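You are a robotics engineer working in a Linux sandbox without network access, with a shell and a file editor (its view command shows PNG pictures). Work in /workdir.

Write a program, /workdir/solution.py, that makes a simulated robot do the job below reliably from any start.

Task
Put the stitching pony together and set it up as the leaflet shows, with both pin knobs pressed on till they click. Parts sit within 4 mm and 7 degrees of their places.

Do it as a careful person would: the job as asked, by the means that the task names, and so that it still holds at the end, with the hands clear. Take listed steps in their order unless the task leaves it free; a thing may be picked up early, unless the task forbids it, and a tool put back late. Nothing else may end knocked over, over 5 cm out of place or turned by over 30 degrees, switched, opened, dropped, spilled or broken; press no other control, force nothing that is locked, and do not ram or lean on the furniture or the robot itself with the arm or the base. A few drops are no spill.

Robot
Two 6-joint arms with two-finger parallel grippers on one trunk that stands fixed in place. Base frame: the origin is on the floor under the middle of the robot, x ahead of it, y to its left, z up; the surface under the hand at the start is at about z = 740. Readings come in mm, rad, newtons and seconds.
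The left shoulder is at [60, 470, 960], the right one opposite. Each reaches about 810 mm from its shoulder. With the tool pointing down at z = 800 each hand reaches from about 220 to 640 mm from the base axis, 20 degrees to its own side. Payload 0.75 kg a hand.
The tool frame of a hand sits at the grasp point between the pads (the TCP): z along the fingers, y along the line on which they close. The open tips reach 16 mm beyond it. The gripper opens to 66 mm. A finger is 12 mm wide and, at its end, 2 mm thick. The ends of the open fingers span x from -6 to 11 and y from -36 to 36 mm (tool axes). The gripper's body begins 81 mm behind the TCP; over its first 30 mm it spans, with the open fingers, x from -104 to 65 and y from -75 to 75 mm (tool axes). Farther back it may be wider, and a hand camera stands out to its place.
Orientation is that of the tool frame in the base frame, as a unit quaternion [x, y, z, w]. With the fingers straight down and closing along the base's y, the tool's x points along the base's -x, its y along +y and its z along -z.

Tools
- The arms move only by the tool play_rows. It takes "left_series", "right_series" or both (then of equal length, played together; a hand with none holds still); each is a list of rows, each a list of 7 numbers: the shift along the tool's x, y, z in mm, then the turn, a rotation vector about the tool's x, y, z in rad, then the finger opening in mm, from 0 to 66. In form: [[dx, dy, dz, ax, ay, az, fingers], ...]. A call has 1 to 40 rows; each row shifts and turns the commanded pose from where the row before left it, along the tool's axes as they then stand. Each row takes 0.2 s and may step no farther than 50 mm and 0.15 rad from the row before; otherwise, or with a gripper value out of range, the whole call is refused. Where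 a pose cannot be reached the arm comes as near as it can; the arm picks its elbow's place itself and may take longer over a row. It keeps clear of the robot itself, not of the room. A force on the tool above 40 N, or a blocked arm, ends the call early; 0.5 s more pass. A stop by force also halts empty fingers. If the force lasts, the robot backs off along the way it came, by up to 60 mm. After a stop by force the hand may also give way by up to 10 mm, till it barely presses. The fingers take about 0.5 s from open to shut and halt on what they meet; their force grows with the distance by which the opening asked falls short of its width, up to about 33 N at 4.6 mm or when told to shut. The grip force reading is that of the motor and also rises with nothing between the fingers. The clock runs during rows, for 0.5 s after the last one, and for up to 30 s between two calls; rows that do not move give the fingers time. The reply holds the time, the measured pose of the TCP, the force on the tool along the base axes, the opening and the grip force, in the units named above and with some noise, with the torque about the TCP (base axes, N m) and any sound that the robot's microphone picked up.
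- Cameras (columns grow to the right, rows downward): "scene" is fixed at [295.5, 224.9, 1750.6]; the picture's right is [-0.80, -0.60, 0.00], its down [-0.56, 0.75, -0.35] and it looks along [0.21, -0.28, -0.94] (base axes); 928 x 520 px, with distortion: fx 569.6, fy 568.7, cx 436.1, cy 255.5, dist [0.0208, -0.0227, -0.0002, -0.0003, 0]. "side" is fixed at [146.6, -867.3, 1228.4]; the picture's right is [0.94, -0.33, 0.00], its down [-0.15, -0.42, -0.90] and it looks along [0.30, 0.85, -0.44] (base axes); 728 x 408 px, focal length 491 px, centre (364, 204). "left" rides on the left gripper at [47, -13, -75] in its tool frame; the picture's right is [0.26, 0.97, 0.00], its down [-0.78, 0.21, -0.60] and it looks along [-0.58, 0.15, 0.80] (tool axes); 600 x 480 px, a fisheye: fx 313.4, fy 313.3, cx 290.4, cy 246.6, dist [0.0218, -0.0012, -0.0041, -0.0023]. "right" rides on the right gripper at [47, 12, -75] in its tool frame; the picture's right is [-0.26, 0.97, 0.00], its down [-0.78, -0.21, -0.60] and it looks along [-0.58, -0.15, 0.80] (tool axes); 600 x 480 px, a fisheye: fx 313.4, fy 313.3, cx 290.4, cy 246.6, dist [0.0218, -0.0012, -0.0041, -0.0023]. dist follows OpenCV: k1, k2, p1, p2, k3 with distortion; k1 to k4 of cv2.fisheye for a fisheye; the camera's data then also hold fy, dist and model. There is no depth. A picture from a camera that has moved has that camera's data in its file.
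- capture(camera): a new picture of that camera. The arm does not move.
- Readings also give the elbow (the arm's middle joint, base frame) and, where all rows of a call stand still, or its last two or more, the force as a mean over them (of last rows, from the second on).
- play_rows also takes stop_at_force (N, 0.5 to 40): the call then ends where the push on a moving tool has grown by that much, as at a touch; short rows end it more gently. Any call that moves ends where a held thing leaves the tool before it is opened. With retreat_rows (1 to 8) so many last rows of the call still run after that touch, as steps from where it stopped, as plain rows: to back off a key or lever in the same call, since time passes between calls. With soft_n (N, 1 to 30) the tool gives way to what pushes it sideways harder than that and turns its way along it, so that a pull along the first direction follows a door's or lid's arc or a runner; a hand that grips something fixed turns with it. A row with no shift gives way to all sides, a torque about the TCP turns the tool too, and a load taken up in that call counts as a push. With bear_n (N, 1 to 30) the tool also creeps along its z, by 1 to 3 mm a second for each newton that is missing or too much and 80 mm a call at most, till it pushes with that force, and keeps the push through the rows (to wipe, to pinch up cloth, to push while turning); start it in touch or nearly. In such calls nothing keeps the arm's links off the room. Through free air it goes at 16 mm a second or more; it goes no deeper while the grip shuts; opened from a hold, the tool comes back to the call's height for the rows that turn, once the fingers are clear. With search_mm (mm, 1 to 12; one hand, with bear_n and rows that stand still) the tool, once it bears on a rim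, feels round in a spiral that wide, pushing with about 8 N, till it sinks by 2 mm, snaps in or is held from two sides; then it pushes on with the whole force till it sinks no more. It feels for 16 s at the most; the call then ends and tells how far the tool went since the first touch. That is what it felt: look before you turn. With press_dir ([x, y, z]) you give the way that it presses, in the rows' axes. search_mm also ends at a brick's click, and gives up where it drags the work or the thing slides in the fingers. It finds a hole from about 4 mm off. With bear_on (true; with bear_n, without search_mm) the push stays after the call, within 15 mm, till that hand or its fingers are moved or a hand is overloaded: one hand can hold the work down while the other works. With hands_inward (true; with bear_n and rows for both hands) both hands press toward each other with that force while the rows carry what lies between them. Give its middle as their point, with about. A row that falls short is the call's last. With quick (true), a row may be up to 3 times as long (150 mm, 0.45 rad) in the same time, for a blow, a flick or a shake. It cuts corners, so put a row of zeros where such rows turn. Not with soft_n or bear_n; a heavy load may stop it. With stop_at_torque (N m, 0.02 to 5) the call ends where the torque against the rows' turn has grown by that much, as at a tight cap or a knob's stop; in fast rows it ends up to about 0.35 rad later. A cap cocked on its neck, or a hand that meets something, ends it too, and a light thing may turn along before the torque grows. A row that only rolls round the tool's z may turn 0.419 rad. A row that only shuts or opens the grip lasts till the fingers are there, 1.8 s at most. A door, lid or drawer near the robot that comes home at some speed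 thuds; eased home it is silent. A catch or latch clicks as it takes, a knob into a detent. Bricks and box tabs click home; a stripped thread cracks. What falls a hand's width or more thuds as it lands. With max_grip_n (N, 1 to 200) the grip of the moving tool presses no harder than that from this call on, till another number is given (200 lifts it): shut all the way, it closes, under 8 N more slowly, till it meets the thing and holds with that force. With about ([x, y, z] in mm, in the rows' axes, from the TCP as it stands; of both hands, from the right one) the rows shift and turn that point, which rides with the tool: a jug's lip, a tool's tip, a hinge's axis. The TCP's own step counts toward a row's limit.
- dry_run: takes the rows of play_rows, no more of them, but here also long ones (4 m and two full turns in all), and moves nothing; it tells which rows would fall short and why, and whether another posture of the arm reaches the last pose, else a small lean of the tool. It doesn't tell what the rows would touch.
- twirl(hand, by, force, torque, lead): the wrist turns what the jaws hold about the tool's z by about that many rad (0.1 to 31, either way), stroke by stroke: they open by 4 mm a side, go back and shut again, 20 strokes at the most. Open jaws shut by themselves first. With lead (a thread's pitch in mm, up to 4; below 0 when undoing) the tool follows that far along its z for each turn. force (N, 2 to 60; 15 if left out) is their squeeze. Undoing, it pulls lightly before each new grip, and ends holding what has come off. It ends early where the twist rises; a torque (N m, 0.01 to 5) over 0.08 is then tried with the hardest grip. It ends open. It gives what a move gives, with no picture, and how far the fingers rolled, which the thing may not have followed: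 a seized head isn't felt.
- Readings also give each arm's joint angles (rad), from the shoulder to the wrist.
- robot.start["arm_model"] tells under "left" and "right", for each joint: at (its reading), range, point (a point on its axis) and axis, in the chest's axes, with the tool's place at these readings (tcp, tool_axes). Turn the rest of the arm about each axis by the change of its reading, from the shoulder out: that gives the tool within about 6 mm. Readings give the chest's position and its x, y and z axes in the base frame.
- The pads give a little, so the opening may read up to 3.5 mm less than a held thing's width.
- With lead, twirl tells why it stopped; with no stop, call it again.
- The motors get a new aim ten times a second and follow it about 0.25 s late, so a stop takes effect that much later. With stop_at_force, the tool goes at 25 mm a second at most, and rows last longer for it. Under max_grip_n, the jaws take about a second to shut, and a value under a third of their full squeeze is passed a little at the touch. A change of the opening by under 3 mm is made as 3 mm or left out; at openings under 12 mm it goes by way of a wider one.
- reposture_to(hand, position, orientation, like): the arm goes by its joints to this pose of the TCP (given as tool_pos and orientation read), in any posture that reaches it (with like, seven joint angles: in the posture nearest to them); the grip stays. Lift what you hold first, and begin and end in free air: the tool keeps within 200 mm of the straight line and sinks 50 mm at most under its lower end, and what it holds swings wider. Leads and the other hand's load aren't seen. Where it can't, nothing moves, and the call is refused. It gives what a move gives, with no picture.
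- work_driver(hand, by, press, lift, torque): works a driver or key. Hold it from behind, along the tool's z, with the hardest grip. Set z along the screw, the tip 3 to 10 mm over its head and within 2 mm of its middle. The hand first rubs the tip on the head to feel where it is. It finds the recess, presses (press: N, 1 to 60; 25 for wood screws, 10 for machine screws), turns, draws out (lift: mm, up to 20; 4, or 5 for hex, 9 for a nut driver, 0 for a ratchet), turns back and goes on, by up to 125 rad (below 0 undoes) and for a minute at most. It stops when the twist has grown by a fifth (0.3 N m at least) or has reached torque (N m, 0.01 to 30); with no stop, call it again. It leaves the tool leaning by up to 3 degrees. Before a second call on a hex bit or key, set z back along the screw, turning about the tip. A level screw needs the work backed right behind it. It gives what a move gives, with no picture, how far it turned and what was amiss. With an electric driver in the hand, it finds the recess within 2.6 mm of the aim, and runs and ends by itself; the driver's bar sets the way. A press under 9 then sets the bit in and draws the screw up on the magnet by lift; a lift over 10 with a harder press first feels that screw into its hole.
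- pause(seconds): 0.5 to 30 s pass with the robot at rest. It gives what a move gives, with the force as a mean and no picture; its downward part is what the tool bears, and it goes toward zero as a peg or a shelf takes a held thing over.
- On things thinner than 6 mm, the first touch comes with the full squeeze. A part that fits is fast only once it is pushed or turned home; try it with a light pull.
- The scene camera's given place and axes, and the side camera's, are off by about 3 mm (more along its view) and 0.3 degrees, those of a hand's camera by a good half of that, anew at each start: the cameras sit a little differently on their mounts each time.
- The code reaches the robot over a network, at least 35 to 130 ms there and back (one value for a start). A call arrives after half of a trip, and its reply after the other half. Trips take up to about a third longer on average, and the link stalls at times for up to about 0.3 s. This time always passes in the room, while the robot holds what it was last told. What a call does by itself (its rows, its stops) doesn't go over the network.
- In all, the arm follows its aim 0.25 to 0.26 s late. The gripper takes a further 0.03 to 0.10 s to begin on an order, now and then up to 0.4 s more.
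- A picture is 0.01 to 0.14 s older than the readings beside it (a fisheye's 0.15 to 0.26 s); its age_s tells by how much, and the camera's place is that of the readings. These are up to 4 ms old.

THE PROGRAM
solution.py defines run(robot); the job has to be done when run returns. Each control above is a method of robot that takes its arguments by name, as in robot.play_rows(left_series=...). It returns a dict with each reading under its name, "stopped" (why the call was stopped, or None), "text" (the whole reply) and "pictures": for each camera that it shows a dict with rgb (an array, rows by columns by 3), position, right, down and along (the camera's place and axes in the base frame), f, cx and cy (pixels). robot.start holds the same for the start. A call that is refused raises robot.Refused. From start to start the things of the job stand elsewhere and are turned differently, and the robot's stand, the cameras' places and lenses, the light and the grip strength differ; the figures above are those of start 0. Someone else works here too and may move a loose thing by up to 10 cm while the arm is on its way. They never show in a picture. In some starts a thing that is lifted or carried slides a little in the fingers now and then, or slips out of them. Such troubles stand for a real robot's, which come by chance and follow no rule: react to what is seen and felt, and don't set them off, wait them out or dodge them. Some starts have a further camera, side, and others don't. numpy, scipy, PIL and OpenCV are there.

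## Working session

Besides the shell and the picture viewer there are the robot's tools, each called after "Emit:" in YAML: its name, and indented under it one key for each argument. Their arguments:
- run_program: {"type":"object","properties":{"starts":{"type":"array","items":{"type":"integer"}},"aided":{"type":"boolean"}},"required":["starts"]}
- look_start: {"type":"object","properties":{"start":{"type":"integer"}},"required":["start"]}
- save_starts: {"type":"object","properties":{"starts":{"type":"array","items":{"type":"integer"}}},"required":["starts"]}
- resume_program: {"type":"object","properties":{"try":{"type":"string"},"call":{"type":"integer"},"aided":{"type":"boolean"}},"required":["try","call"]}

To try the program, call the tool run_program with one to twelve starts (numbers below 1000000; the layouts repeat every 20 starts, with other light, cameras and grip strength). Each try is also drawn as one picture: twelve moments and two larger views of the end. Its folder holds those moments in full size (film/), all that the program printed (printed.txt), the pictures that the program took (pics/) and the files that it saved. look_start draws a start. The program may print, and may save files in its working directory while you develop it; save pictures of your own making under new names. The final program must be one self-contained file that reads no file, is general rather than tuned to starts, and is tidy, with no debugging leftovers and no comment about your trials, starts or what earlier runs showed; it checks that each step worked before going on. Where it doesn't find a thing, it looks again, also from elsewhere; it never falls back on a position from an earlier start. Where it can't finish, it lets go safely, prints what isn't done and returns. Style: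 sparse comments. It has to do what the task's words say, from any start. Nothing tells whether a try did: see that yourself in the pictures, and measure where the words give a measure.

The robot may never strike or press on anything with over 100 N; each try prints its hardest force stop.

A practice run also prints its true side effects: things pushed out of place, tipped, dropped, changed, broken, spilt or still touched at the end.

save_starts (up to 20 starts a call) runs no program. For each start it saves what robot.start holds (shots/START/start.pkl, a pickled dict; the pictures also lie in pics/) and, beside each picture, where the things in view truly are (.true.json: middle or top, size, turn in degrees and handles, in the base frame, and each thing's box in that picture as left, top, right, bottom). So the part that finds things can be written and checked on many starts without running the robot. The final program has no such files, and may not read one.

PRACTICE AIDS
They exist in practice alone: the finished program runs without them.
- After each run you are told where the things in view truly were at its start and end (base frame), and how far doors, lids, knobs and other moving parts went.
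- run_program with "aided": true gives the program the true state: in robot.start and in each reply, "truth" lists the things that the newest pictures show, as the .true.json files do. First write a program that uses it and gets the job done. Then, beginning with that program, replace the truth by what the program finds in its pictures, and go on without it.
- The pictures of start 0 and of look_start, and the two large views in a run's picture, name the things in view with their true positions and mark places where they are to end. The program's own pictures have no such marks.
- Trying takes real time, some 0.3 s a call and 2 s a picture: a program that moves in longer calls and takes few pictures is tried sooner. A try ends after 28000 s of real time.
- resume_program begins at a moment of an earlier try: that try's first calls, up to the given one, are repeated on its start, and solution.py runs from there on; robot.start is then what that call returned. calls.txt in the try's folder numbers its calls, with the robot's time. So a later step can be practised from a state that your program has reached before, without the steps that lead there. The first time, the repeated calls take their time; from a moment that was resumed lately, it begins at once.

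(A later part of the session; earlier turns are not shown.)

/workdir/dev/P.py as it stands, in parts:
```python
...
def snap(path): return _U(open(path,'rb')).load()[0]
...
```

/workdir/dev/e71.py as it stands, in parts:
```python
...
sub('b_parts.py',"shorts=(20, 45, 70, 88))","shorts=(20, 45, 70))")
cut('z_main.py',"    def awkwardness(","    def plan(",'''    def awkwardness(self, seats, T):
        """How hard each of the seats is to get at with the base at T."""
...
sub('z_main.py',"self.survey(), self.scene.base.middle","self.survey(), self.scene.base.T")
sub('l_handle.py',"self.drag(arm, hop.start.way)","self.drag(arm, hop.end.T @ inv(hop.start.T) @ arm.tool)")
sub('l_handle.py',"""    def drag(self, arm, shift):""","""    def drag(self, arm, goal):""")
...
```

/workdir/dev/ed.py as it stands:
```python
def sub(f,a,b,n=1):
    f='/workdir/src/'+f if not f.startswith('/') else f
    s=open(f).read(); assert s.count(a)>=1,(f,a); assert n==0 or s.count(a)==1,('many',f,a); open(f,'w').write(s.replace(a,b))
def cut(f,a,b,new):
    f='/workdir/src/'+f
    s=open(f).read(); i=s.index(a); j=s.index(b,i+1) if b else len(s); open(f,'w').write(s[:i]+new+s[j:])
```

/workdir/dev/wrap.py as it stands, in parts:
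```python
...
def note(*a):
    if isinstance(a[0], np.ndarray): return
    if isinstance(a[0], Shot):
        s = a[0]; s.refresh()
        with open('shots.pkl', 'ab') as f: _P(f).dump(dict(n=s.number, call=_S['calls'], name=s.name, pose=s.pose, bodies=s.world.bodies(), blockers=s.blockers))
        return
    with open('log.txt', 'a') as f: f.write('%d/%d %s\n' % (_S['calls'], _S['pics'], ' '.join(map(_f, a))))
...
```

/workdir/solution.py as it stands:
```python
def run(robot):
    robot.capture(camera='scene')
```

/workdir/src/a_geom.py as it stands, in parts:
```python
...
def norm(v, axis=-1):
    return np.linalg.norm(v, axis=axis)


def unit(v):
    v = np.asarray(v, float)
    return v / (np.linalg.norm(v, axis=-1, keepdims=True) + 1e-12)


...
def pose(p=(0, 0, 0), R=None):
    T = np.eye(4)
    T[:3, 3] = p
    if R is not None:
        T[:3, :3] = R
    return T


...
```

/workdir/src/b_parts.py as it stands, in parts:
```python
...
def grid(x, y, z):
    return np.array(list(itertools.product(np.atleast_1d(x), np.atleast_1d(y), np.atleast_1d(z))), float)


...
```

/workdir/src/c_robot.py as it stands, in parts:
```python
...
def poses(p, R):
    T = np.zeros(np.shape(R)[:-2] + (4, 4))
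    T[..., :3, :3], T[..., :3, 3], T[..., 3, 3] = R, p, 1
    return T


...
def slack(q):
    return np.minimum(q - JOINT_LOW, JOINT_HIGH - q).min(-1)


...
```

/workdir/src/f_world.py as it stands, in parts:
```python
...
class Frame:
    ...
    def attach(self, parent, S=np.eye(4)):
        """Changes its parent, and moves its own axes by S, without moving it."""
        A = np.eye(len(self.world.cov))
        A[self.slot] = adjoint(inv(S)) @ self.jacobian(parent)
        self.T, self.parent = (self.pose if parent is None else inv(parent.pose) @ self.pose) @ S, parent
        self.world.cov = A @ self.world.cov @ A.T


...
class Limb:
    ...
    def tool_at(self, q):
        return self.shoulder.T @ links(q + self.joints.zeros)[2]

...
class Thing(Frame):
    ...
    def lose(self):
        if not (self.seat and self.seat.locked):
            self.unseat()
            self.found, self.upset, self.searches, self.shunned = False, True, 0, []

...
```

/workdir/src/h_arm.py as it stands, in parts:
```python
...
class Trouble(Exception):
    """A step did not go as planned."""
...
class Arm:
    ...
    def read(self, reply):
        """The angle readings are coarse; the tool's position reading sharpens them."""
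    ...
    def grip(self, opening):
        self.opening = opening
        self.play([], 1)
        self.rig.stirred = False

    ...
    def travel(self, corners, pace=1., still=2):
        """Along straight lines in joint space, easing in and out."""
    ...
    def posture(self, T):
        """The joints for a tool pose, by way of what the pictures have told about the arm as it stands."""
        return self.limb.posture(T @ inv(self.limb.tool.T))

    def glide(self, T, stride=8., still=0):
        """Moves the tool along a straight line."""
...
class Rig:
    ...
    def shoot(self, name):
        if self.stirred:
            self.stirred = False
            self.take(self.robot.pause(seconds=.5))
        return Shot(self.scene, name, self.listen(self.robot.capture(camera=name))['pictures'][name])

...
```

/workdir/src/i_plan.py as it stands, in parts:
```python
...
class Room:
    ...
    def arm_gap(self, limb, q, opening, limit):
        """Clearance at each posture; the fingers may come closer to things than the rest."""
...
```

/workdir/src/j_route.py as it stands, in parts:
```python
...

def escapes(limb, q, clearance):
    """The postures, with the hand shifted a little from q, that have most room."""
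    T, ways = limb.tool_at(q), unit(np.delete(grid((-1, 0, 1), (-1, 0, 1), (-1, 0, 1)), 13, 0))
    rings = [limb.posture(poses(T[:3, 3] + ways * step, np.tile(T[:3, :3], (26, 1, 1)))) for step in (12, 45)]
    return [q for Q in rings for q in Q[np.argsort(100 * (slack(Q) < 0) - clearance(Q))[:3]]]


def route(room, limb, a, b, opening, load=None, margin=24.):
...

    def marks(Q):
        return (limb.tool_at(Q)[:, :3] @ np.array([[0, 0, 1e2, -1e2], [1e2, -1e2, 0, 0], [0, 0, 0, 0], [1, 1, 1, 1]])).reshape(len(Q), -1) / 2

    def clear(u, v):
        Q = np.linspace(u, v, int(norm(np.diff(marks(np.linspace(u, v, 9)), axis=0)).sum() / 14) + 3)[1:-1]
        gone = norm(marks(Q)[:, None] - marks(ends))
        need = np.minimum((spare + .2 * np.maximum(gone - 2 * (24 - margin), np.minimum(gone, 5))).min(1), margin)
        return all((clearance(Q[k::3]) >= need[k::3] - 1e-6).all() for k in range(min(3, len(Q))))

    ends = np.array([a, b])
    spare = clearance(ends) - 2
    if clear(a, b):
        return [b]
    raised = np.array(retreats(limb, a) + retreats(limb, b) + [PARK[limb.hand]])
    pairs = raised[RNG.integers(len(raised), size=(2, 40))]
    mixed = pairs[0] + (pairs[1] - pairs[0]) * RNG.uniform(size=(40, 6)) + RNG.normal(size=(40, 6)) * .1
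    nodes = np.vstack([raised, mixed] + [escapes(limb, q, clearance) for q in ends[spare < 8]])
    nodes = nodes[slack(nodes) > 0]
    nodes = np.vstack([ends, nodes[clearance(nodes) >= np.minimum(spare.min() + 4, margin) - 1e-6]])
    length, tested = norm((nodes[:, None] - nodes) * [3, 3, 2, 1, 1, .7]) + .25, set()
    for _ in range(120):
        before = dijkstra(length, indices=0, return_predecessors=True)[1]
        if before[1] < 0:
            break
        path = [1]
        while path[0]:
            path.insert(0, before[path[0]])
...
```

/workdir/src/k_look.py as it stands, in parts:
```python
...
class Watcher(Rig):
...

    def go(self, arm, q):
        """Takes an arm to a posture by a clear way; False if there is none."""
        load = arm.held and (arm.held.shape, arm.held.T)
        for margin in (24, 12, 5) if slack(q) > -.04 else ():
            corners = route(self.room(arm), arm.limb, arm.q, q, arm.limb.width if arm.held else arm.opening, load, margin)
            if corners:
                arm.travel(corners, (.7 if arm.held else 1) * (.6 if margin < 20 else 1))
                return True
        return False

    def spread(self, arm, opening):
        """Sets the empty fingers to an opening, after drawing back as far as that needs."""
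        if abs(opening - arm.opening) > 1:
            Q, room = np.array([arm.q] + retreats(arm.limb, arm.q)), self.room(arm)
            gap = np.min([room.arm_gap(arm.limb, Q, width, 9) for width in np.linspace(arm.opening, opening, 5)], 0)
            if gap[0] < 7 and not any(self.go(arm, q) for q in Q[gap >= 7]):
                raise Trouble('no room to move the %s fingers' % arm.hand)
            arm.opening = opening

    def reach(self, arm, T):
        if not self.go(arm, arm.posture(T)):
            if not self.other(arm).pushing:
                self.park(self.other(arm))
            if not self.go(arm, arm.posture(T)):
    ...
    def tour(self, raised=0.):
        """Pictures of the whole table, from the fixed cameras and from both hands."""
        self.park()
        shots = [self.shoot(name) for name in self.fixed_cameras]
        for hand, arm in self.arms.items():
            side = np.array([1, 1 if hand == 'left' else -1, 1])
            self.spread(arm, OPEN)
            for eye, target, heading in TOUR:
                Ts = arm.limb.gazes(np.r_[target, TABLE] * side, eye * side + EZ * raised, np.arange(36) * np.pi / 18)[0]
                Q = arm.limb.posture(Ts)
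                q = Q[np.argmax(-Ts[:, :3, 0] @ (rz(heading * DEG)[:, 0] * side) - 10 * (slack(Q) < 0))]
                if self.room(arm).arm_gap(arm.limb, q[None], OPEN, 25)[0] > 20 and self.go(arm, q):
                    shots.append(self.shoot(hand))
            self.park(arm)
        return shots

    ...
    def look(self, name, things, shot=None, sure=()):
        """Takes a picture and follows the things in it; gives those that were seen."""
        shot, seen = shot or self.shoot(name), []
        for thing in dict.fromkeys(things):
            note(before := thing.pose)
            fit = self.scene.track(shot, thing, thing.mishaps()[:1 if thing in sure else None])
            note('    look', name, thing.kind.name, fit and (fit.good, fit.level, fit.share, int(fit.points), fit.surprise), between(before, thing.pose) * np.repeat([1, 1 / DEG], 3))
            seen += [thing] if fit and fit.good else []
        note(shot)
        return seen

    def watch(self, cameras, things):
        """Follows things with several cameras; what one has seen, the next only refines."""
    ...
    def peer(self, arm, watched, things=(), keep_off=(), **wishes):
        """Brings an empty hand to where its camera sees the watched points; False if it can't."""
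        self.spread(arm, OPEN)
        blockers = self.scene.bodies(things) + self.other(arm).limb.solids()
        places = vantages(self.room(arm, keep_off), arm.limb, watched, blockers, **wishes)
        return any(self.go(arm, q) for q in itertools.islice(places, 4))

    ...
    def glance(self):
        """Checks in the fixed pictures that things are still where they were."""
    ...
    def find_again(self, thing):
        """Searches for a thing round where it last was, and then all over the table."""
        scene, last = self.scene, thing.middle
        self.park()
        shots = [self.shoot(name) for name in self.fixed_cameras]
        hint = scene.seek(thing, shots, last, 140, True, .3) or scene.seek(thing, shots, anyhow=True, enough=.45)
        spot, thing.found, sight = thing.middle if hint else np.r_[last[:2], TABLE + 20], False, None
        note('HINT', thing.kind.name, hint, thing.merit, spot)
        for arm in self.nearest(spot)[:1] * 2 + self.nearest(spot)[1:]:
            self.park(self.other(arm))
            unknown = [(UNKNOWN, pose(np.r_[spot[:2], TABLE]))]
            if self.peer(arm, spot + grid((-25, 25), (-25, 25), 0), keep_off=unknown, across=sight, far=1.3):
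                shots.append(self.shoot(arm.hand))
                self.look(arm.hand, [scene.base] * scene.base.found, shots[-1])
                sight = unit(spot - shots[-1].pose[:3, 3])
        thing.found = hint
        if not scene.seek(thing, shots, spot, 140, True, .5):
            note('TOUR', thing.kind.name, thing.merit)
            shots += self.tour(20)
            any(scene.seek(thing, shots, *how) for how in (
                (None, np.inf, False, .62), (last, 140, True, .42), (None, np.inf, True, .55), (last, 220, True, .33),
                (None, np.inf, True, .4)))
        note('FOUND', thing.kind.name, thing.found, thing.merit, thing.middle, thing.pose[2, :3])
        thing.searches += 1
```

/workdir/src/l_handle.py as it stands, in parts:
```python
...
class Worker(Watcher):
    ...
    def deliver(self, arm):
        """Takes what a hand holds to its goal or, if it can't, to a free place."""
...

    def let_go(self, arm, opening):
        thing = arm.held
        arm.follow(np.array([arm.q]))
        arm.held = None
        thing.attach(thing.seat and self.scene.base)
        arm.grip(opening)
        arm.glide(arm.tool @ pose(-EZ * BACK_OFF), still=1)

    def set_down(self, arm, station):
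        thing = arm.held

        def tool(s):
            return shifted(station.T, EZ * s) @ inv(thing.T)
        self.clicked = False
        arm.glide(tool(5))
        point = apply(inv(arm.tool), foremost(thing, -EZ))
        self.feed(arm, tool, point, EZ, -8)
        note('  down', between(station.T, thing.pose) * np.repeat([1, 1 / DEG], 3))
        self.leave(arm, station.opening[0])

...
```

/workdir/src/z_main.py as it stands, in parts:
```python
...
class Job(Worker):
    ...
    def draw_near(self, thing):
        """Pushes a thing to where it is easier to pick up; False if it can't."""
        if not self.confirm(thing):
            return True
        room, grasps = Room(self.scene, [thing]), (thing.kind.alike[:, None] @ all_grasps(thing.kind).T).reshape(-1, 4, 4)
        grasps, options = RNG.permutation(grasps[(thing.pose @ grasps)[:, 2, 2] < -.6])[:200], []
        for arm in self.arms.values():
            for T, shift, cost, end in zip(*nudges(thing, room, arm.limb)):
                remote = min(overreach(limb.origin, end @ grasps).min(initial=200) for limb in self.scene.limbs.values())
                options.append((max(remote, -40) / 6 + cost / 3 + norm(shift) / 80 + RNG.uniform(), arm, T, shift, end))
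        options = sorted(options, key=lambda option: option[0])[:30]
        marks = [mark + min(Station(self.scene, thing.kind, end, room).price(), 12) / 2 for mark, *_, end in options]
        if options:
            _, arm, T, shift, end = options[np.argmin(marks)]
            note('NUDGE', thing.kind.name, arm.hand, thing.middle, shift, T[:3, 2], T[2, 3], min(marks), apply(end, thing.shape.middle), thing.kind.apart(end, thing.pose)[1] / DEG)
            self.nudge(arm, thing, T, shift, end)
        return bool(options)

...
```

```bash
cd /workdir; cat src/g_find.py
```

```text
# ---------------------------------------------------------------- finding things

FIELD_LO, FIELD_HI = np.array([215., -640.]), np.array([900., 680.])
CUBE_TURNS = Rotation.create_group('O').as_matrix()


def distinct(kind, Ts, count, gap, turn=np.inf):
    """The numbers of the first poses that differ from all before them."""
    middles, keep = Ts[:, :3, :3] @ kind.shape.middle + Ts[:, :3, 3], []
    for k in range(len(Ts)):
        near = [j for j in keep if norm(middles[j] - middles[k]) < gap]
        if all(turn < 4 and kind.apart(Ts[j], Ts[k])[1] > turn for j in near):
            keep.append(k)
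            if len(keep) == count:
                break
    return keep


class Search:
    """Looks for one more thing of a kind in some shots: flat on the table or anyhow, and rather not among strangers."""

    def __init__(self, kind, shots, others, anyhow, upright, strangers):
        self.kind, self.shape, self.shots, self.others = kind, kind.shape, shots, others
        self.anyhow, self.upright, self.strangers = anyhow or kind.leans, upright, strangers
        self.evidence = [Evidence(shot, kind, others) for shot in shots]
        self.corners = self.shape.hull[::1 + len(self.shape.hull) // 40]
        self.count = int(np.clip(self.shape.area / 90, 130, 700))

    def score(self, Ts, count, evidence=None):
        evidence = evidence or self.evidence
        sunk = TABLE - (Ts[:, 2, :3] @ self.corners.T).min(1) - Ts[:, 2, 3]
        return sum(e.score(Ts, count) for e in evidence) - np.maximum(sunk - 1, 0) * self.shape.area * len(evidence) / 100

    def showing(self, T, count):
        """The evidence of those shots that show most of a thing at T."""
        marks = np.array([e.worth(T) for e in self.evidence])
        return [self.evidence[k] for k in np.argsort(-marks)[:count] if marks[k] > 0]

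    def guesses(self, flat, floor, near, reach, count=10):
        shape, size = self.shape, self.shape.radius
        step = np.clip(size / 8, 4, 14)
        rests = self.kind.rests[:1] if self.kind.fixture else self.kind.rests
        levels = np.unique([np.round(apply(T, shape.centre)[2] / 8) * 8 for T in rests]) if flat else [15, 35, 60, 90]
        lo, hi = (FIELD_LO, FIELD_HI) if near is None else (near[:2] - reach, near[:2] + reach)
        spots = grid(np.arange(lo[0], hi[0], step), np.arange(lo[1], hi[1], step), floor + np.array(levels))
        votes = sum(e.votes(spots) for e in self.evidence)
        cell = np.unique((spots[:, :2] // max(size, 25)), axis=0, return_inverse=True)[1].ravel()
        weight = np.maximum(votes - .2, 0) ** 3
        weight /= np.bincount(cell, weight)[cell] ** .6 + 1e-9
        if not weight.any():
            return np.zeros((0, 4, 4))
        n = 1500 if flat else 2500
        spots = spots[RNG.choice(len(spots), n, p=weight / weight.sum())]
        if flat:
            Ts = poses(0, spin(2, RNG.uniform(0, 2 * np.pi, n))) @ np.array(rests)[RNG.integers(len(rests), size=n)]
        else:
            Ts = poses(0, Rotation.from_quat(RNG.normal(size=(n, 4))).as_matrix())
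        anchor = (shape.face[RNG.integers(len(shape.face), size=n)] + shape.centre) / 2
        shift = spots - (Ts[:, :3, :3] @ anchor[:, :, None])[..., 0] - Ts[:, :3, 3]
        Ts[:, :3, 3] += np.c_[shift[:, :2], np.full(n, floor)] if flat else shift
        Ts = Ts[np.argsort(-self.score(Ts, self.count // 3))[:500]]
        return Ts[distinct(self.kind, Ts, count, max(size * .7, 20), np.inf if flat else 1.)]

    def improve(self, Ts, flat, scale=1., evidence=None):
        shift, turn = np.array([1, 1, not flat]) * self.shape.radius / 5, np.array([not flat, not flat, 1.5]) * .25
        return climb(lambda Us: self.score(Us, self.count, evidence), Ts,
                     lambda Us, s: shake(Us, self.shape.middle, shift, turn, s * scale), 8, 12)

    def lookalikes(self, T):
        """T, and T turned in the ways that leave its outline much the same."""
        size = self.shape.hi - self.shape.lo
        Ts = np.array([T] + [T @ self.kind.about_middle(R) for R in CUBE_TURNS
                             if (np.abs(R) @ size)[size.argmax()] > .55 * size.max()])
        Ts = Ts[distinct(self.kind, Ts, 24, 1e3, .5)]
        return Ts[Ts[:, 2, 2] > .9] if self.kind.fixture else Ts

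    def settle(self, T, views=4):
        """The best fit among the poses that look like T, flat on the table or not."""
        evidence = self.showing(T, views)
        if not evidence:
            return None
        shots, middle = [e.shot for e in evidence], self.shape.middle
        Ts = self.lookalikes(T)
        flat = np.array([U for U in (resting(self.kind, U, 25, 25) for U in Ts) if U is not None])
        options = list(zip(*self.improve(flat, True, .4, evidence))) if len(flat) else []
        if self.anyhow or not len(flat):
            options += [(U, mark * .97) for U, mark in zip(*self.improve(Ts, False, .4, evidence))]
        options.sort(key=lambda option: -option[1])
        best = None
        for U, mark in options[:8]:
            if mark < options[0][1] - .3 * abs(options[0][1]):
                break
            for _ in range(2):
                rest = resting(self.kind, U)
                U = U if rest is None else rest
                shift, turn = 2 + self.shape.radius / 30, 1 + 150 / self.shape.radius
                cov = spread_of(U, shift, turn, middle) if rest is None else spread_of(
                    U, (shift, shift, .4), (.3, .3, turn), middle)
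                fit = Fit(self.shape, U, cov, shots, self.others)
                U = fit.T
                if rest is not None or resting(self.kind, U) is None:
                    break
            fit.mark = (fit.hits + .5 * fit.inner_hits - .4 * fit.points) * (.93 if rest is None else 1)
            fit.mark *= self.upright if U[2, 2] > .99 else 1
            if best is None or fit.mark > best.mark:
                best = fit
        best.merit = best.share * min(self.contrast(best.T, evidence), self.contrast(best.T, self.evidence) + .3, 1)
        best.merit *= min(best.points / 40, 1) * (1 if self.is_borne(best.T) else .6)
        best.merit -= .2 * ((norm((self.strangers - apply(best.T, middle))[:, :2]) < 10 + self.shape.radius).sum() > 5)
        return best

    def contrast(self, T, evidence):
        inner, inner_area, outer, outer_area = sum(e.fill(T) for e in evidence)
        return inner / (inner_area + 1e-6) - outer / (outer_area + 1e-6)

    def is_borne(self, T):
        return heights(self.shape, T) < 6 or any(abs(gaps(self.shape, T[None], *body, 7)[0]) < 6 for body in self.others)

    def find(self, near, reach):
        """The best fit among the likeliest places, or None."""
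        options, best = [], None
        for flat, floor in ((True, TABLE), (False, TABLE), (True, TABLE + 24))[:3 if self.anyhow else 1]:
            Ts = self.guesses(flat, floor, near, reach)
            if len(Ts):
                options += zip(*self.improve(Ts, flat))
        Ts = np.array([T for T, mark in sorted(options, key=lambda option: -option[1]) if mark > 0]).reshape(-1, 4, 4)
        for T in Ts[distinct(self.kind, Ts, 6, self.shape.radius * .5)]:
            fit = self.settle(T)
            if fit and .25 < fit.merit < .7:
                fit = max(fit, self.settle(fit.T) or fit, key=lambda f: f.merit)
            if fit and (best is None or fit.merit > best.merit):
                best = fit
            if best and best.merit > .7:
                break
        return best


def find_leaflets(shots, others):
    """Poses of the leaflets that stand behind the work, from the pale border of their paper."""
    t = np.linspace(.04, .96, 14)[:, None]
    low, high, half = np.array([0, 0, 3.]), np.array([147, 0, 263.]), EY * 210
    slope = unit(high - low)
    border = np.vstack([low + half * (2 * t - 1), high + half * (2 * t - 1), low + (high - low) * t + half,
                        low + (high - low) * t - half])
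    inward = np.repeat([slope, -slope, -EY, EY], len(t), 0)
    spots = np.float32([border + 4 * inward, border - 5 * inward])
    weight = np.repeat([2, .5, 1, 1], len(t))

    def score(Ts, evidence):
        marks = 0
        for e in evidence:
            X = np.float32(inv(e.shot.pose) @ Ts)
            inside, outside = e.at(spots[:, None] @ X[:, :3, :3].transpose(0, 2, 1) + X[:, None, :3, 3])
            marks = marks + (np.minimum(inside, .6) - outside) * (inside * outside != 0) @ weight
        return marks

    coarse, fine = ([Evidence(shot, LEAFLET, others, blur) for shot in shots] for blur in (2., .8))
    places = grid(np.arange(600, 940, 9), np.arange(-1000, 1000, 30), np.arange(-24, 25, 4) * DEG)
    Ts = poses(places * [1, 1, 0] + EZ * TABLE, spin(2, places[:, 2]))
    Ts = Ts[np.argsort(-score(Ts, coarse[:3]))[:800]]
    Ts, marks = climb(lambda Us: score(Us, fine), Ts[distinct(LEAFLET, Ts, 40, 40)],
                      lambda Us, s: shake(Us, low, np.array([8, 30, 0]), EZ * .05, s))
    found = []
    for k in distinct(LEAFLET, Ts, 3, 400):
        fit = Fit(LEAFLET.shape, Ts[k], spread_of(Ts[k], (3, 3, 1), (.2, .5, 1)), shots, others)
        fit.mark = marks[k]
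        found.append(fit)
    return found


def find_table_edge(shots):
    """The table's front edge, as x at y = 0 and its slope."""
    lines, y = grid(np.arange(150, 420, 2), np.arange(-6, 7) * .01, 0), np.arange(-450, 450, 15.)
    spots = np.stack(np.broadcast_arrays(lines[:, :1] + lines[:, 1:2] * y, y, TABLE), -1)
    marks = sum(np.nan_to_num(shot.bare(spots + a * EX) - shot.bare(spots - a * EX)) for shot in shots for a in (4, 12, 30))
    return lines[marks.sum(1).argmax(), :2]


class Scene(World):
    """The world with the things of the job in it, and the means to find them."""

    def __init__(self, shoulders):
        super().__init__(shoulders)
        self.base, self.rack, self.tray = (self.add(kind) for kind in (BASE, RACK, TRAY))
        self.parts = [self.add(kind) for kind in (BAR, JAW, JAW, SPACER, COVER, COVER, BLUE_REEL, GOLD_REEL, NEEDLE_CASE,
                                                  WAX, WEDGE, WASHER, KNOB, KNOB, PIN, PIN)]
        self.clutter, self.unsafe = np.zeros((0, 3)), np.zeros((0, 3))

    def revisit(self, shots):
        """Goes through earlier shots, each with the arms as they then stood."""
        now = {hand: (limb.joints.q, limb.width) for hand, limb in self.limbs.items()}
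        for shot in shots:
            self.recall(shot.readings)
            shot.refresh()
            yield shot
        self.recall(now)

    def seek(self, thing, shots, near=None, reach=np.inf, anyhow=False, enough=.42):
        """Searches for a thing, and keeps the better of what it finds and what it had."""
        others = self.bodies([thing] + [other for other in self.things if other.parent is thing])
        search = Search(thing.kind, shots, others, anyhow, 1. if thing.upset else 1.25, self.clutter[:None if thing.upset else 0])
        fits = [search.settle(thing.pose, 6)] if thing.found else []
        if not fits or not fits[0] or fits[0].merit < .78:
            fits.append(search.find(near, reach))
        best = max((fit for fit in fits if fit), key=lambda fit: fit.merit, default=None)
        thing.merit, thing.found = best.merit if best else 0., False
        if thing.merit > enough:
            thing.put(best.T, None, 2., 60 / thing.shape.radius + 1)
            self.clutter = self.clutter[thing.shape.distance(apply(inv(thing.pose), self.clutter)) > 20]
        return thing.found

    def calibrate(self, shots):
        """Finds the base and the holders, and from them how the arms and cameras truly stand."""
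        fixed, fixtures = [shot for shot in shots if shot.name not in HANDS], (self.base, self.rack, self.tray)
        self.edge = find_table_edge(fixed)
        if not any(self.seek(self.base, some, enough=.3) for some in [fixed, fixed] + [[shot] for shot in shots]):
            return False
        for shot in self.revisit(shots):
            if shot.name in HANDS:
                self.fit_fingers(shot)
        for turn in range(5):
            self.base.put(self.base.T, None, 8, 2.5)
            for limb in self.limbs.values():
                limb.forget()
            fits = [self.measure(shot, self.base) for shot in self.revisit(shots)]
            order = [shots[k] for k in np.argsort([-fit.hits * fit.share ** 6 if fit else 0 for fit in fits])]
            shares = {hand: [] for hand in self.cameras}
            for shot in self.revisit(order):
                fits = [self.track(shot, thing, enough=.68 if turn == 1 else .6) for thing in fixtures if thing.found]
                shares[shot.name] += [fits[0].share] if fits[0] else []
            if turn and all(np.median(shares[hand] or 0) > .78 - .03 * turn for hand in HANDS):
                self.correct(self.base, None, self.base.pose, np.diag([1e2, 1e2, 0, 0, 0, 1e6]))
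                return True
            self.edge = find_table_edge(list(self.revisit(shots)))
            for thing in fixtures:
                self.seek(thing, shots, enough=.3 if thing is self.base else .42)
        return False

    def chart(self, shots):
        shots = list(self.revisit(shots))
        fixed = [shot for shot in shots if shot.name not in HANDS]
        if not any(thing.kind is LEAFLET for thing in self.things):
            for fit in find_leaflets(fixed + shots[len(fixed) + 2::3], self.bodies()):
                if fit.share > .35 and fit.mark > 35:
                    self.add(LEAFLET).put(fit.T)
        coloured = [thing for thing in self.parts if thing.kind is not PIN and not thing.seat]
        for turn in range(3):
            for thing in coloured + [self.rack, self.tray] * (turn == 1):
                if not thing.found or turn == 1 and (thing.kind.leans or thing.merit < .7):
                    self.seek(thing, shots, anyhow=turn == 2, enough=.42 if turn else .55)
        for pin, hole in zip(self.parts[-2:], TRAY_PINS):
            if self.tray.found and not pin.found:
                pin.put(hole, self.tray, .7, 1.5)
        self.map_clutter(shots)

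    def map_clutter(self, shots):
        """Marks the spots of the table on which some other thing lies, and those not known to be bare."""
        spots = grid(np.arange(FIELD_LO[0], FIELD_HI[0], 6), np.arange(FIELD_LO[1], FIELD_HI[1], 6), TABLE + 4)
        views, bare, flat = np.zeros((3, len(spots)))
        for shot in shots:
            hidden = np.zeros(shot.bins.shape, np.uint8)
            for shape, T in self.bodies() + shot.blockers:
                silhouette(shot, shot.pose, shape, T, hidden, 1)
            P = apply(inv(shot.pose), spots)
            uv, chance = shot.lens.project(P), shot.bare(spots)
            seen = np.isfinite(chance)
            seen[seen] = cv2.dilate(hidden, np.ones((5, 5), np.uint8))[tuple(uv[seen, ::-1].astype(int).T)] == 0
            weight = seen * (300 / np.maximum(norm(P), 250))
            views, bare, flat = views + weight, bare + weight * np.nan_to_num(chance), flat + weight * shot.chance(GREEN, uv)
        self.unsafe = spots[bare < .3 * views]
        spots = spots[(bare + flat < .25 * views) & (views > .2) & (self.inset(spots) > 8)]
        self.clutter = spots[KDTree(spots).query_ball_point(spots, 13, return_length=True) > 5]
```

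```bash
cd /workdir/dev; cat > e72.py <<'E'
from ed import *
cut('j_route.py',"def escapes(","    def marks(Q):",'''def way_out(clearance, limb, q):
    """Postures from q on along the straight way that soonest gives a hemmed-in hand some room."""
    if clearance(q[None], 9)[0] > 8:
        return q[None]
    T, steps = limb.tool_at(q), np.arange(0, 80, 8.)
    ways = np.r_[[-T[:3, 2]], unit(np.delete(grid((-1, 0, 1), (-1, 0, 1), (-1, 0, 1)), 13, 0))]
    Q = limb.posture(poses(T[:3, 3] + ways[:, None] * steps[:, None], np.tile(T[:3, :3], (27, len(steps), 1, 1))))
    gap = np.full(Q.shape[:2], -np.inf)
    gap[:, 0] = clearance(q[None], 13)[0]
    for k in range(1, len(steps)):
        going = (gap[:, k - 1] > gap[0, 0] - 1) & (gap[:, k - 1] < 12) & (slack(Q[:, k]) > min(slack(q), 0) - .01)
        going &= np.abs(Q[:, k] - Q[:, k - 1]).max(1) < .3
        if going.any():
            gap[going, k] = clearance(Q[going, k], 13)
    way, last = np.unravel_index(np.argmax(gap - np.cumsum((1 - gap / 13) ** 2 + .2, 1)), gap.shape)
    return Q[way, :last + 1]


def route(clearance, limb, a, b, margin):
    """The corners of a way from posture a to posture b that keeps a margin of clearance, or as much as its ends have."""
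''')
sub('j_route.py',"(clearance(Q[k::3]) >=","(clearance(Q[k::3], margin) >=")
sub('j_route.py',"spare = clearance(ends) - 2","spare = clearance(ends, margin) - 2")
sub('j_route.py',"nodes = np.vstack([raised, mixed] + [escapes(limb, q, clearance) for q in ends[spare < 8]])","nodes = np.vstack([raised, mixed])")
sub('j_route.py',"nodes[clearance(nodes) >=","nodes[clearance(nodes, margin) >=")
cut('k_look.py',"    def go(self","    def spread(",'''    def go(self, arm, q):
        """Takes an arm to a posture by a clear way, straight and slowly where it is tight; False if there is none."""
        room, limb, load = self.room(arm), arm.limb, arm.held

        def clearance(Q, limit):
            gap = room.arm_gap(limb, Q, limb.width if load else arm.opening, limit)
            return np.minimum(gap, room.gap(load.shape, limb.tool_at(Q) @ load.T, limit, [(PLATFORM, pose())])) if load else gap
        if slack(q) < -.04:
            return False
        out, back = (way_out(clearance, limb, end) for end in (arm.q, q))
        for margin in (24, 12, 5):
            corners = route(clearance, limb, out[-1], back[-1], margin)
            if corners:
                note('  way', arm.hand, len(out), margin, len(corners), len(back))
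                if len(out) > 1:
                    arm.follow(out[1:])
                arm.travel(corners, (.7 if load else 1) * (.6 if margin < 20 else 1))
                if len(back) > 1:
                    arm.follow(back[-2::-1], 2)
                return True
        return False

''')
sub('k_look.py',"""            seen += [thing] if fit and fit.good else []
""","""            seen += [thing] if fit and fit.good else []
            if thing is self.scene.base and fit and fit.points > 40 and fit.share < .22:
                thing.lose()
                raise Trouble('the base has moved')
""")
sub('k_look.py',"""where its camera sees the watched points; False if it can't.\"\"\"
""","""where its camera sees the watched points; False if it can't.\"\"\"
        if arm.held:
            return False
""")
sub('k_look.py',"""        for hand, arm in self.arms.items():
            side = np.array([1, 1 if hand == 'left' else -1, 1])
""","""        for arm in (arm for arm in self.arms.values() if not arm.held):
            side = np.array([1, 1 if arm.hand == 'left' else -1, 1])
""")
sub('k_look.py',"shots.append(self.shoot(hand))","shots.append(self.shoot(arm.hand))")
sub('z_main.py',"""        for arm in self.arms.values():
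            if arm.held:
                self.deliver(arm)
                return True
        self.glance()""","""        if not self.scene.base.found:
            self.find_again(self.scene.base)
            return self.scene.base.searches < 4 or self.scene.base.found
        for arm in self.arms.values():
            if arm.held:
                self.deliver(arm)
                return True
        self.glance()""")
cut('l_handle.py',"    def let_go(","    def set_down(",'''    def let_go(self, arm, least):
        """Opens the fingers, as far as there is room, and draws them back."""
        thing, room, openings = arm.held, self.room(arm), np.linspace(least, max(least, min(least + 18, OPEN)), 5)
        Q = np.array([arm.posture(arm.tool @ pose(-EZ * back)) for back in (0, BACK_OFF / 2, BACK_OFF)])
        gap = np.array([room.arm_gap(arm.limb, Q, opening, 6).min() for opening in openings])
        arm.follow(np.array([arm.q]))
        arm.held = None
        thing.attach(thing.seat and self.scene.base)
        arm.grip(openings[np.minimum.accumulate(gap) > gap[0] - .5][-1])
        arm.glide(arm.tool @ pose(-EZ * BACK_OFF), still=1)

''')
E
PYTHONPATH=. python3 e72.py; sed -n 1,62p ../src/j_route.py; grep -n "let_go" ../src/*.py; cat > t36.py <<'E'
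from sv import *
import sys
def trial(path,hands=HANDS):
    job=snap(path); W=job.scene
    for h in hands:
        arm=job.arms[h]; room=job.room(arm); out=[]; q0=arm.q.copy()
        g0=room.arm_gap(arm.limb,arm.q[None],arm.opening,24)[0]
        if g0>8: continue
        def follow(P,still=0): out.append(np.array(P)); arm.limb.read(P[-1],arm.opening)
        arm.follow=follow; arm.learn=lambda *a:0; t=time.time()
        ok=job.go(arm,PARK[h]); t=time.time()-t
        if not ok: print(path[-26:],h,'g0 %.1f NO WAY'%g0); continue
        P=np.vstack([q0]+out); Q=np.vstack([np.linspace(a,b,4) for a,b in zip(P,P[1:])])
        g=room.arm_gap(arm.limb,Q,arm.opening,24); Ts=arm.limb.tool_at(Q)
        tight=np.flatnonzero(g<6); L=norm(np.diff(Ts[:,:3,3],axis=0))
        print(path[-26:],h,'g0 %.1f min %.1f tight %.0f cpu %.2f'%(g0,g.min(),L[tight[tight<len(L)]].sum(),t),[len(o) for o in out],(arm.limb.tool_at(out[0][-1])-arm.limb.tool_at(q0))[:3,3].round() if len(out)>1 else '',flush=True)
for r in sys.argv[1:]:
    for p in sorted(glob.glob(f'/workdir/runs/{r}/snap*.pkl'),key=os.path.getmtime)[1:]: trial(p)
E
python3 t36.py 032_start38 029_start27 032_start37
```

```text
# ---------------------------------------------------------------- ways, viewpoints and touches

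def retreats(limb, q):
    """Postures near q with the hand drawn back or raised, the nearest first."""
    T = limb.tool_at(q)
    inward = unit((limb.origin - T[:3, 3]) * [1, 1, 0])
    return [limb.posture(shifted(T, EZ * up + inward * pull - T[:3, 2] * back)) for up, pull, back in (
        (0, 0, 45), (50, 0, 0), (30, 0, 80), (120, 0, 0), (110, 80, 0), (200, 60, 0), (230, 160, 0))]


def way_out(clearance, limb, q):
    """Postures from q on along the straight way that soonest gives a hemmed-in hand some room."""
    if clearance(q[None], 9)[0] > 8:
        return q[None]
    T, steps = limb.tool_at(q), np.arange(0, 80, 8.)
    ways = np.r_[[-T[:3, 2]], unit(np.delete(grid((-1, 0, 1), (-1, 0, 1), (-1, 0, 1)), 13, 0))]
    Q = limb.posture(poses(T[:3, 3] + ways[:, None] * steps[:, None], np.tile(T[:3, :3], (27, len(steps), 1, 1))))
    gap = np.full(Q.shape[:2], -np.inf)
    gap[:, 0] = clearance(q[None], 13)[0]
    for k in range(1, len(steps)):
        going = (gap[:, k - 1] > gap[0, 0] - 1) & (gap[:, k - 1] < 12) & (slack(Q[:, k]) > min(slack(q), 0) - .01)
        going &= np.abs(Q[:, k] - Q[:, k - 1]).max(1) < .3
        if going.any():
            gap[going, k] = clearance(Q[going, k], 13)
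    way, last = np.unravel_index(np.argmax(gap - np.cumsum((1 - gap / 13) ** 2 + .2, 1)), gap.shape)
    return Q[way, :last + 1]


def route(clearance, limb, a, b, margin):
    """The corners of a way from posture a to posture b that keeps a margin of clearance, or as much as its ends have."""
    def marks(Q):
        return (limb.tool_at(Q)[:, :3] @ np.array([[0, 0, 1e2, -1e2], [1e2, -1e2, 0, 0], [0, 0, 0, 0], [1, 1, 1, 1]])).reshape(len(Q), -1) / 2

    def clear(u, v):
        Q = np.linspace(u, v, int(norm(np.diff(marks(np.linspace(u, v, 9)), axis=0)).sum() / 14) + 3)[1:-1]
        gone = norm(marks(Q)[:, None] - marks(ends))
        need = np.minimum((spare + .2 * np.maximum(gone - 2 * (24 - margin), np.minimum(gone, 5))).min(1), margin)
        return all((clearance(Q[k::3], margin) >= need[k::3] - 1e-6).all() for k in range(min(3, len(Q))))

    ends = np.array([a, b])
    spare = clearance(ends, margin) - 2
    if clear(a, b):
        return [b]
    raised = np.array(retreats(limb, a) + retreats(limb, b) + [PARK[limb.hand]])
    pairs = raised[RNG.integers(len(raised), size=(2, 40))]
    mixed = pairs[0] + (pairs[1] - pairs[0]) * RNG.uniform(size=(40, 6)) + RNG.normal(size=(40, 6)) * .1
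    nodes = np.vstack([raised, mixed])
    nodes = nodes[slack(nodes) > 0]
    nodes = np.vstack([ends, nodes[clearance(nodes, margin) >= np.minimum(spare.min() + 4, margin) - 1e-6]])
    length, tested = norm((nodes[:, None] - nodes) * [3, 3, 2, 1, 1, .7]) + .25, set()
    for _ in range(120):
        before = dijkstra(length, indices=0, return_predecessors=True)[1]
        if before[1] < 0:
            break
        path = [1]
        while path[0]:
            path.insert(0, before[path[0]])
        for i, j in zip(path, path[1:]):
            if (i, j) not in tested and not clear(nodes[i], nodes[j]):
                length[i, j] = length[j, i] = 0
                break
            tested.add((i, j))
../src/l_handle.py:151:    def let_go(self, arm, least):
../src/l_handle.py:177:        self.let_go(arm, opening)
../src/l_handle.py:257:        self.let_go(arm, min(arm.hold + 1 + 2 * station.spare, OPEN))
ns/032_start38/snap156.pkl left g0 1.9 min 1.9 tight 19 cpu 0.10 [3, 18] [ 0.00  9.00 22.00]
ns/032_start38/snap337.pkl left g0 2.0 min 1.6 tight 43 cpu 0.10 [7, 18] [-0.00 56.00 -0.00]
ns/032_start38/snap629.pkl left g0 2.0 min 2.0 tight 8 cpu 0.08 [2, 18] [-0.00 16.00  0.00]
s/032_start38/snap1009.pkl right g0 1.9 min 1.9 tight 19 cpu 0.09 [4, 28] [32.00  0.00 -0.00]
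s/032_start38/snap1132.pkl right g0 0.2 min 0.2 tight 8 cpu 0.16 [2, 25] [ 11.00 -11.00   0.00]
s/032_start38/snap1331.pkl right g0 1.5 min 1.5 tight 8 cpu 0.10 [2, 16] [ 11.00 -11.00   0.00]
s/032_start38/snap1695.pkl right g0 5.8 min 5.8 tight 3 cpu 0.09 [2, 20] [-9.00  9.00  9.00]
s/032_start38/snap1925.pkl left g0 1.0 min 1.0 tight 11 cpu 0.11 [2, 24] [ 0.00  0.00 16.00]
s/032_start38/snap1979.pkl left g0 2.1 min 2.0 tight 11 cpu 0.12 [2, 18] [ 0.00  0.00 16.00]
s/032_start38/snap2054.pkl right g0 2.3 min 2.3 tight 8 cpu 0.36 [2, 37] [-2.00 -1.00 16.00]
ns/029_start27/snap313.pkl left g0 2.6 min 2.5 tight 16 cpu 0.10 [4, 17] [ 0.00 32.00  0.00]
ns/029_start27/snap797.pkl left g0 1.4 min 1.3 tight 13 cpu 0.10 [3, 18] [-0.00 17.00 17.00]
ns/029_start27/snap938.pkl right g0 3.3 min 3.3 tight 8 cpu 0.27 [2, 22] [-8.00 -2.00 14.00]
ns/029_start27/snap973.pkl right g0 4.9 min 4.6 tight 5 cpu 0.26 [2, 25] [ 0.00 -0.00 16.00]
uns/032_start37/snap94.pkl left g0 7.1 min 7.1 tight 0 cpu 0.07 [1, 17] [-6.00 -0.00  6.00]
ns/032_start37/snap336.pkl left g0 2.9 min 2.4 tight 13 cpu 0.10 [3, 20] [-0.00 17.00 17.00]
ns/032_start37/snap985.pkl left g0 2.7 min 2.6 tight 13 cpu 0.08 [3, 17] [-0.00  0.00 24.00]
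s/032_start37/snap1046.pkl left g0 7.8 min 7.8 tight 0 cpu 0.08 [1, 16] [-5.00  5.00 -5.00]
```

```bash
cd /workdir; wc -l src/*.py; ls runs | tail -5; cat dev/build.py
```

```text
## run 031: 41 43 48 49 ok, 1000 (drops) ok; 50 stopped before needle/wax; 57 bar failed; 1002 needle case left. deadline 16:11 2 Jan
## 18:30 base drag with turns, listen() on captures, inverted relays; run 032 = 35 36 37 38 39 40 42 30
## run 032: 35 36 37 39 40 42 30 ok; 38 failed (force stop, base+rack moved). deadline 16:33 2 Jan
   321 src/a_geom.py
   174 src/b_parts.py
   103 src/c_robot.py
   152 src/d_view.py
   190 src/e_fit.py
   336 src/f_world.py
   272 src/g_find.py
   194 src/h_arm.py
   256 src/i_plan.py
   169 src/j_route.py
   169 src/k_look.py
   359 src/l_handle.py
   293 src/z_main.py
  2988 total
032_start38
032_start39
032_start40
032_start42
033_start38
"""build.py [final] [key=value ...]"""
import glob,sys,json,re
def source(): return '\n\n'.join(open(f).read().rstrip('\n')+'\n' for f in sorted(glob.glob('/workdir/src/[a-z]_*.py')))
if __name__=='__main__':
    s=source()
    if 'final' in sys.argv: s=re.sub(r'(?m)^ *note\(.*\n','',s)
    else:
        s='import os; os.environ["OMP_NUM_THREADS"]=os.environ["OPENBLAS_NUM_THREADS"]="1"\n'+s+''.join(open('/workdir/dev/'+a[4:]).read() for a in sys.argv if a.startswith('exp='))+open('/workdir/dev/wrap.py').read()
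        json.dump({k:(int(v) if v.isdigit() else v) for k,v in (a.split('=') for a in sys.argv[1:])},open('/workdir/dev/cfg.json','w'))
    compile(s,'solution.py','exec'); open('/workdir/solution.py','w').write(s)
```

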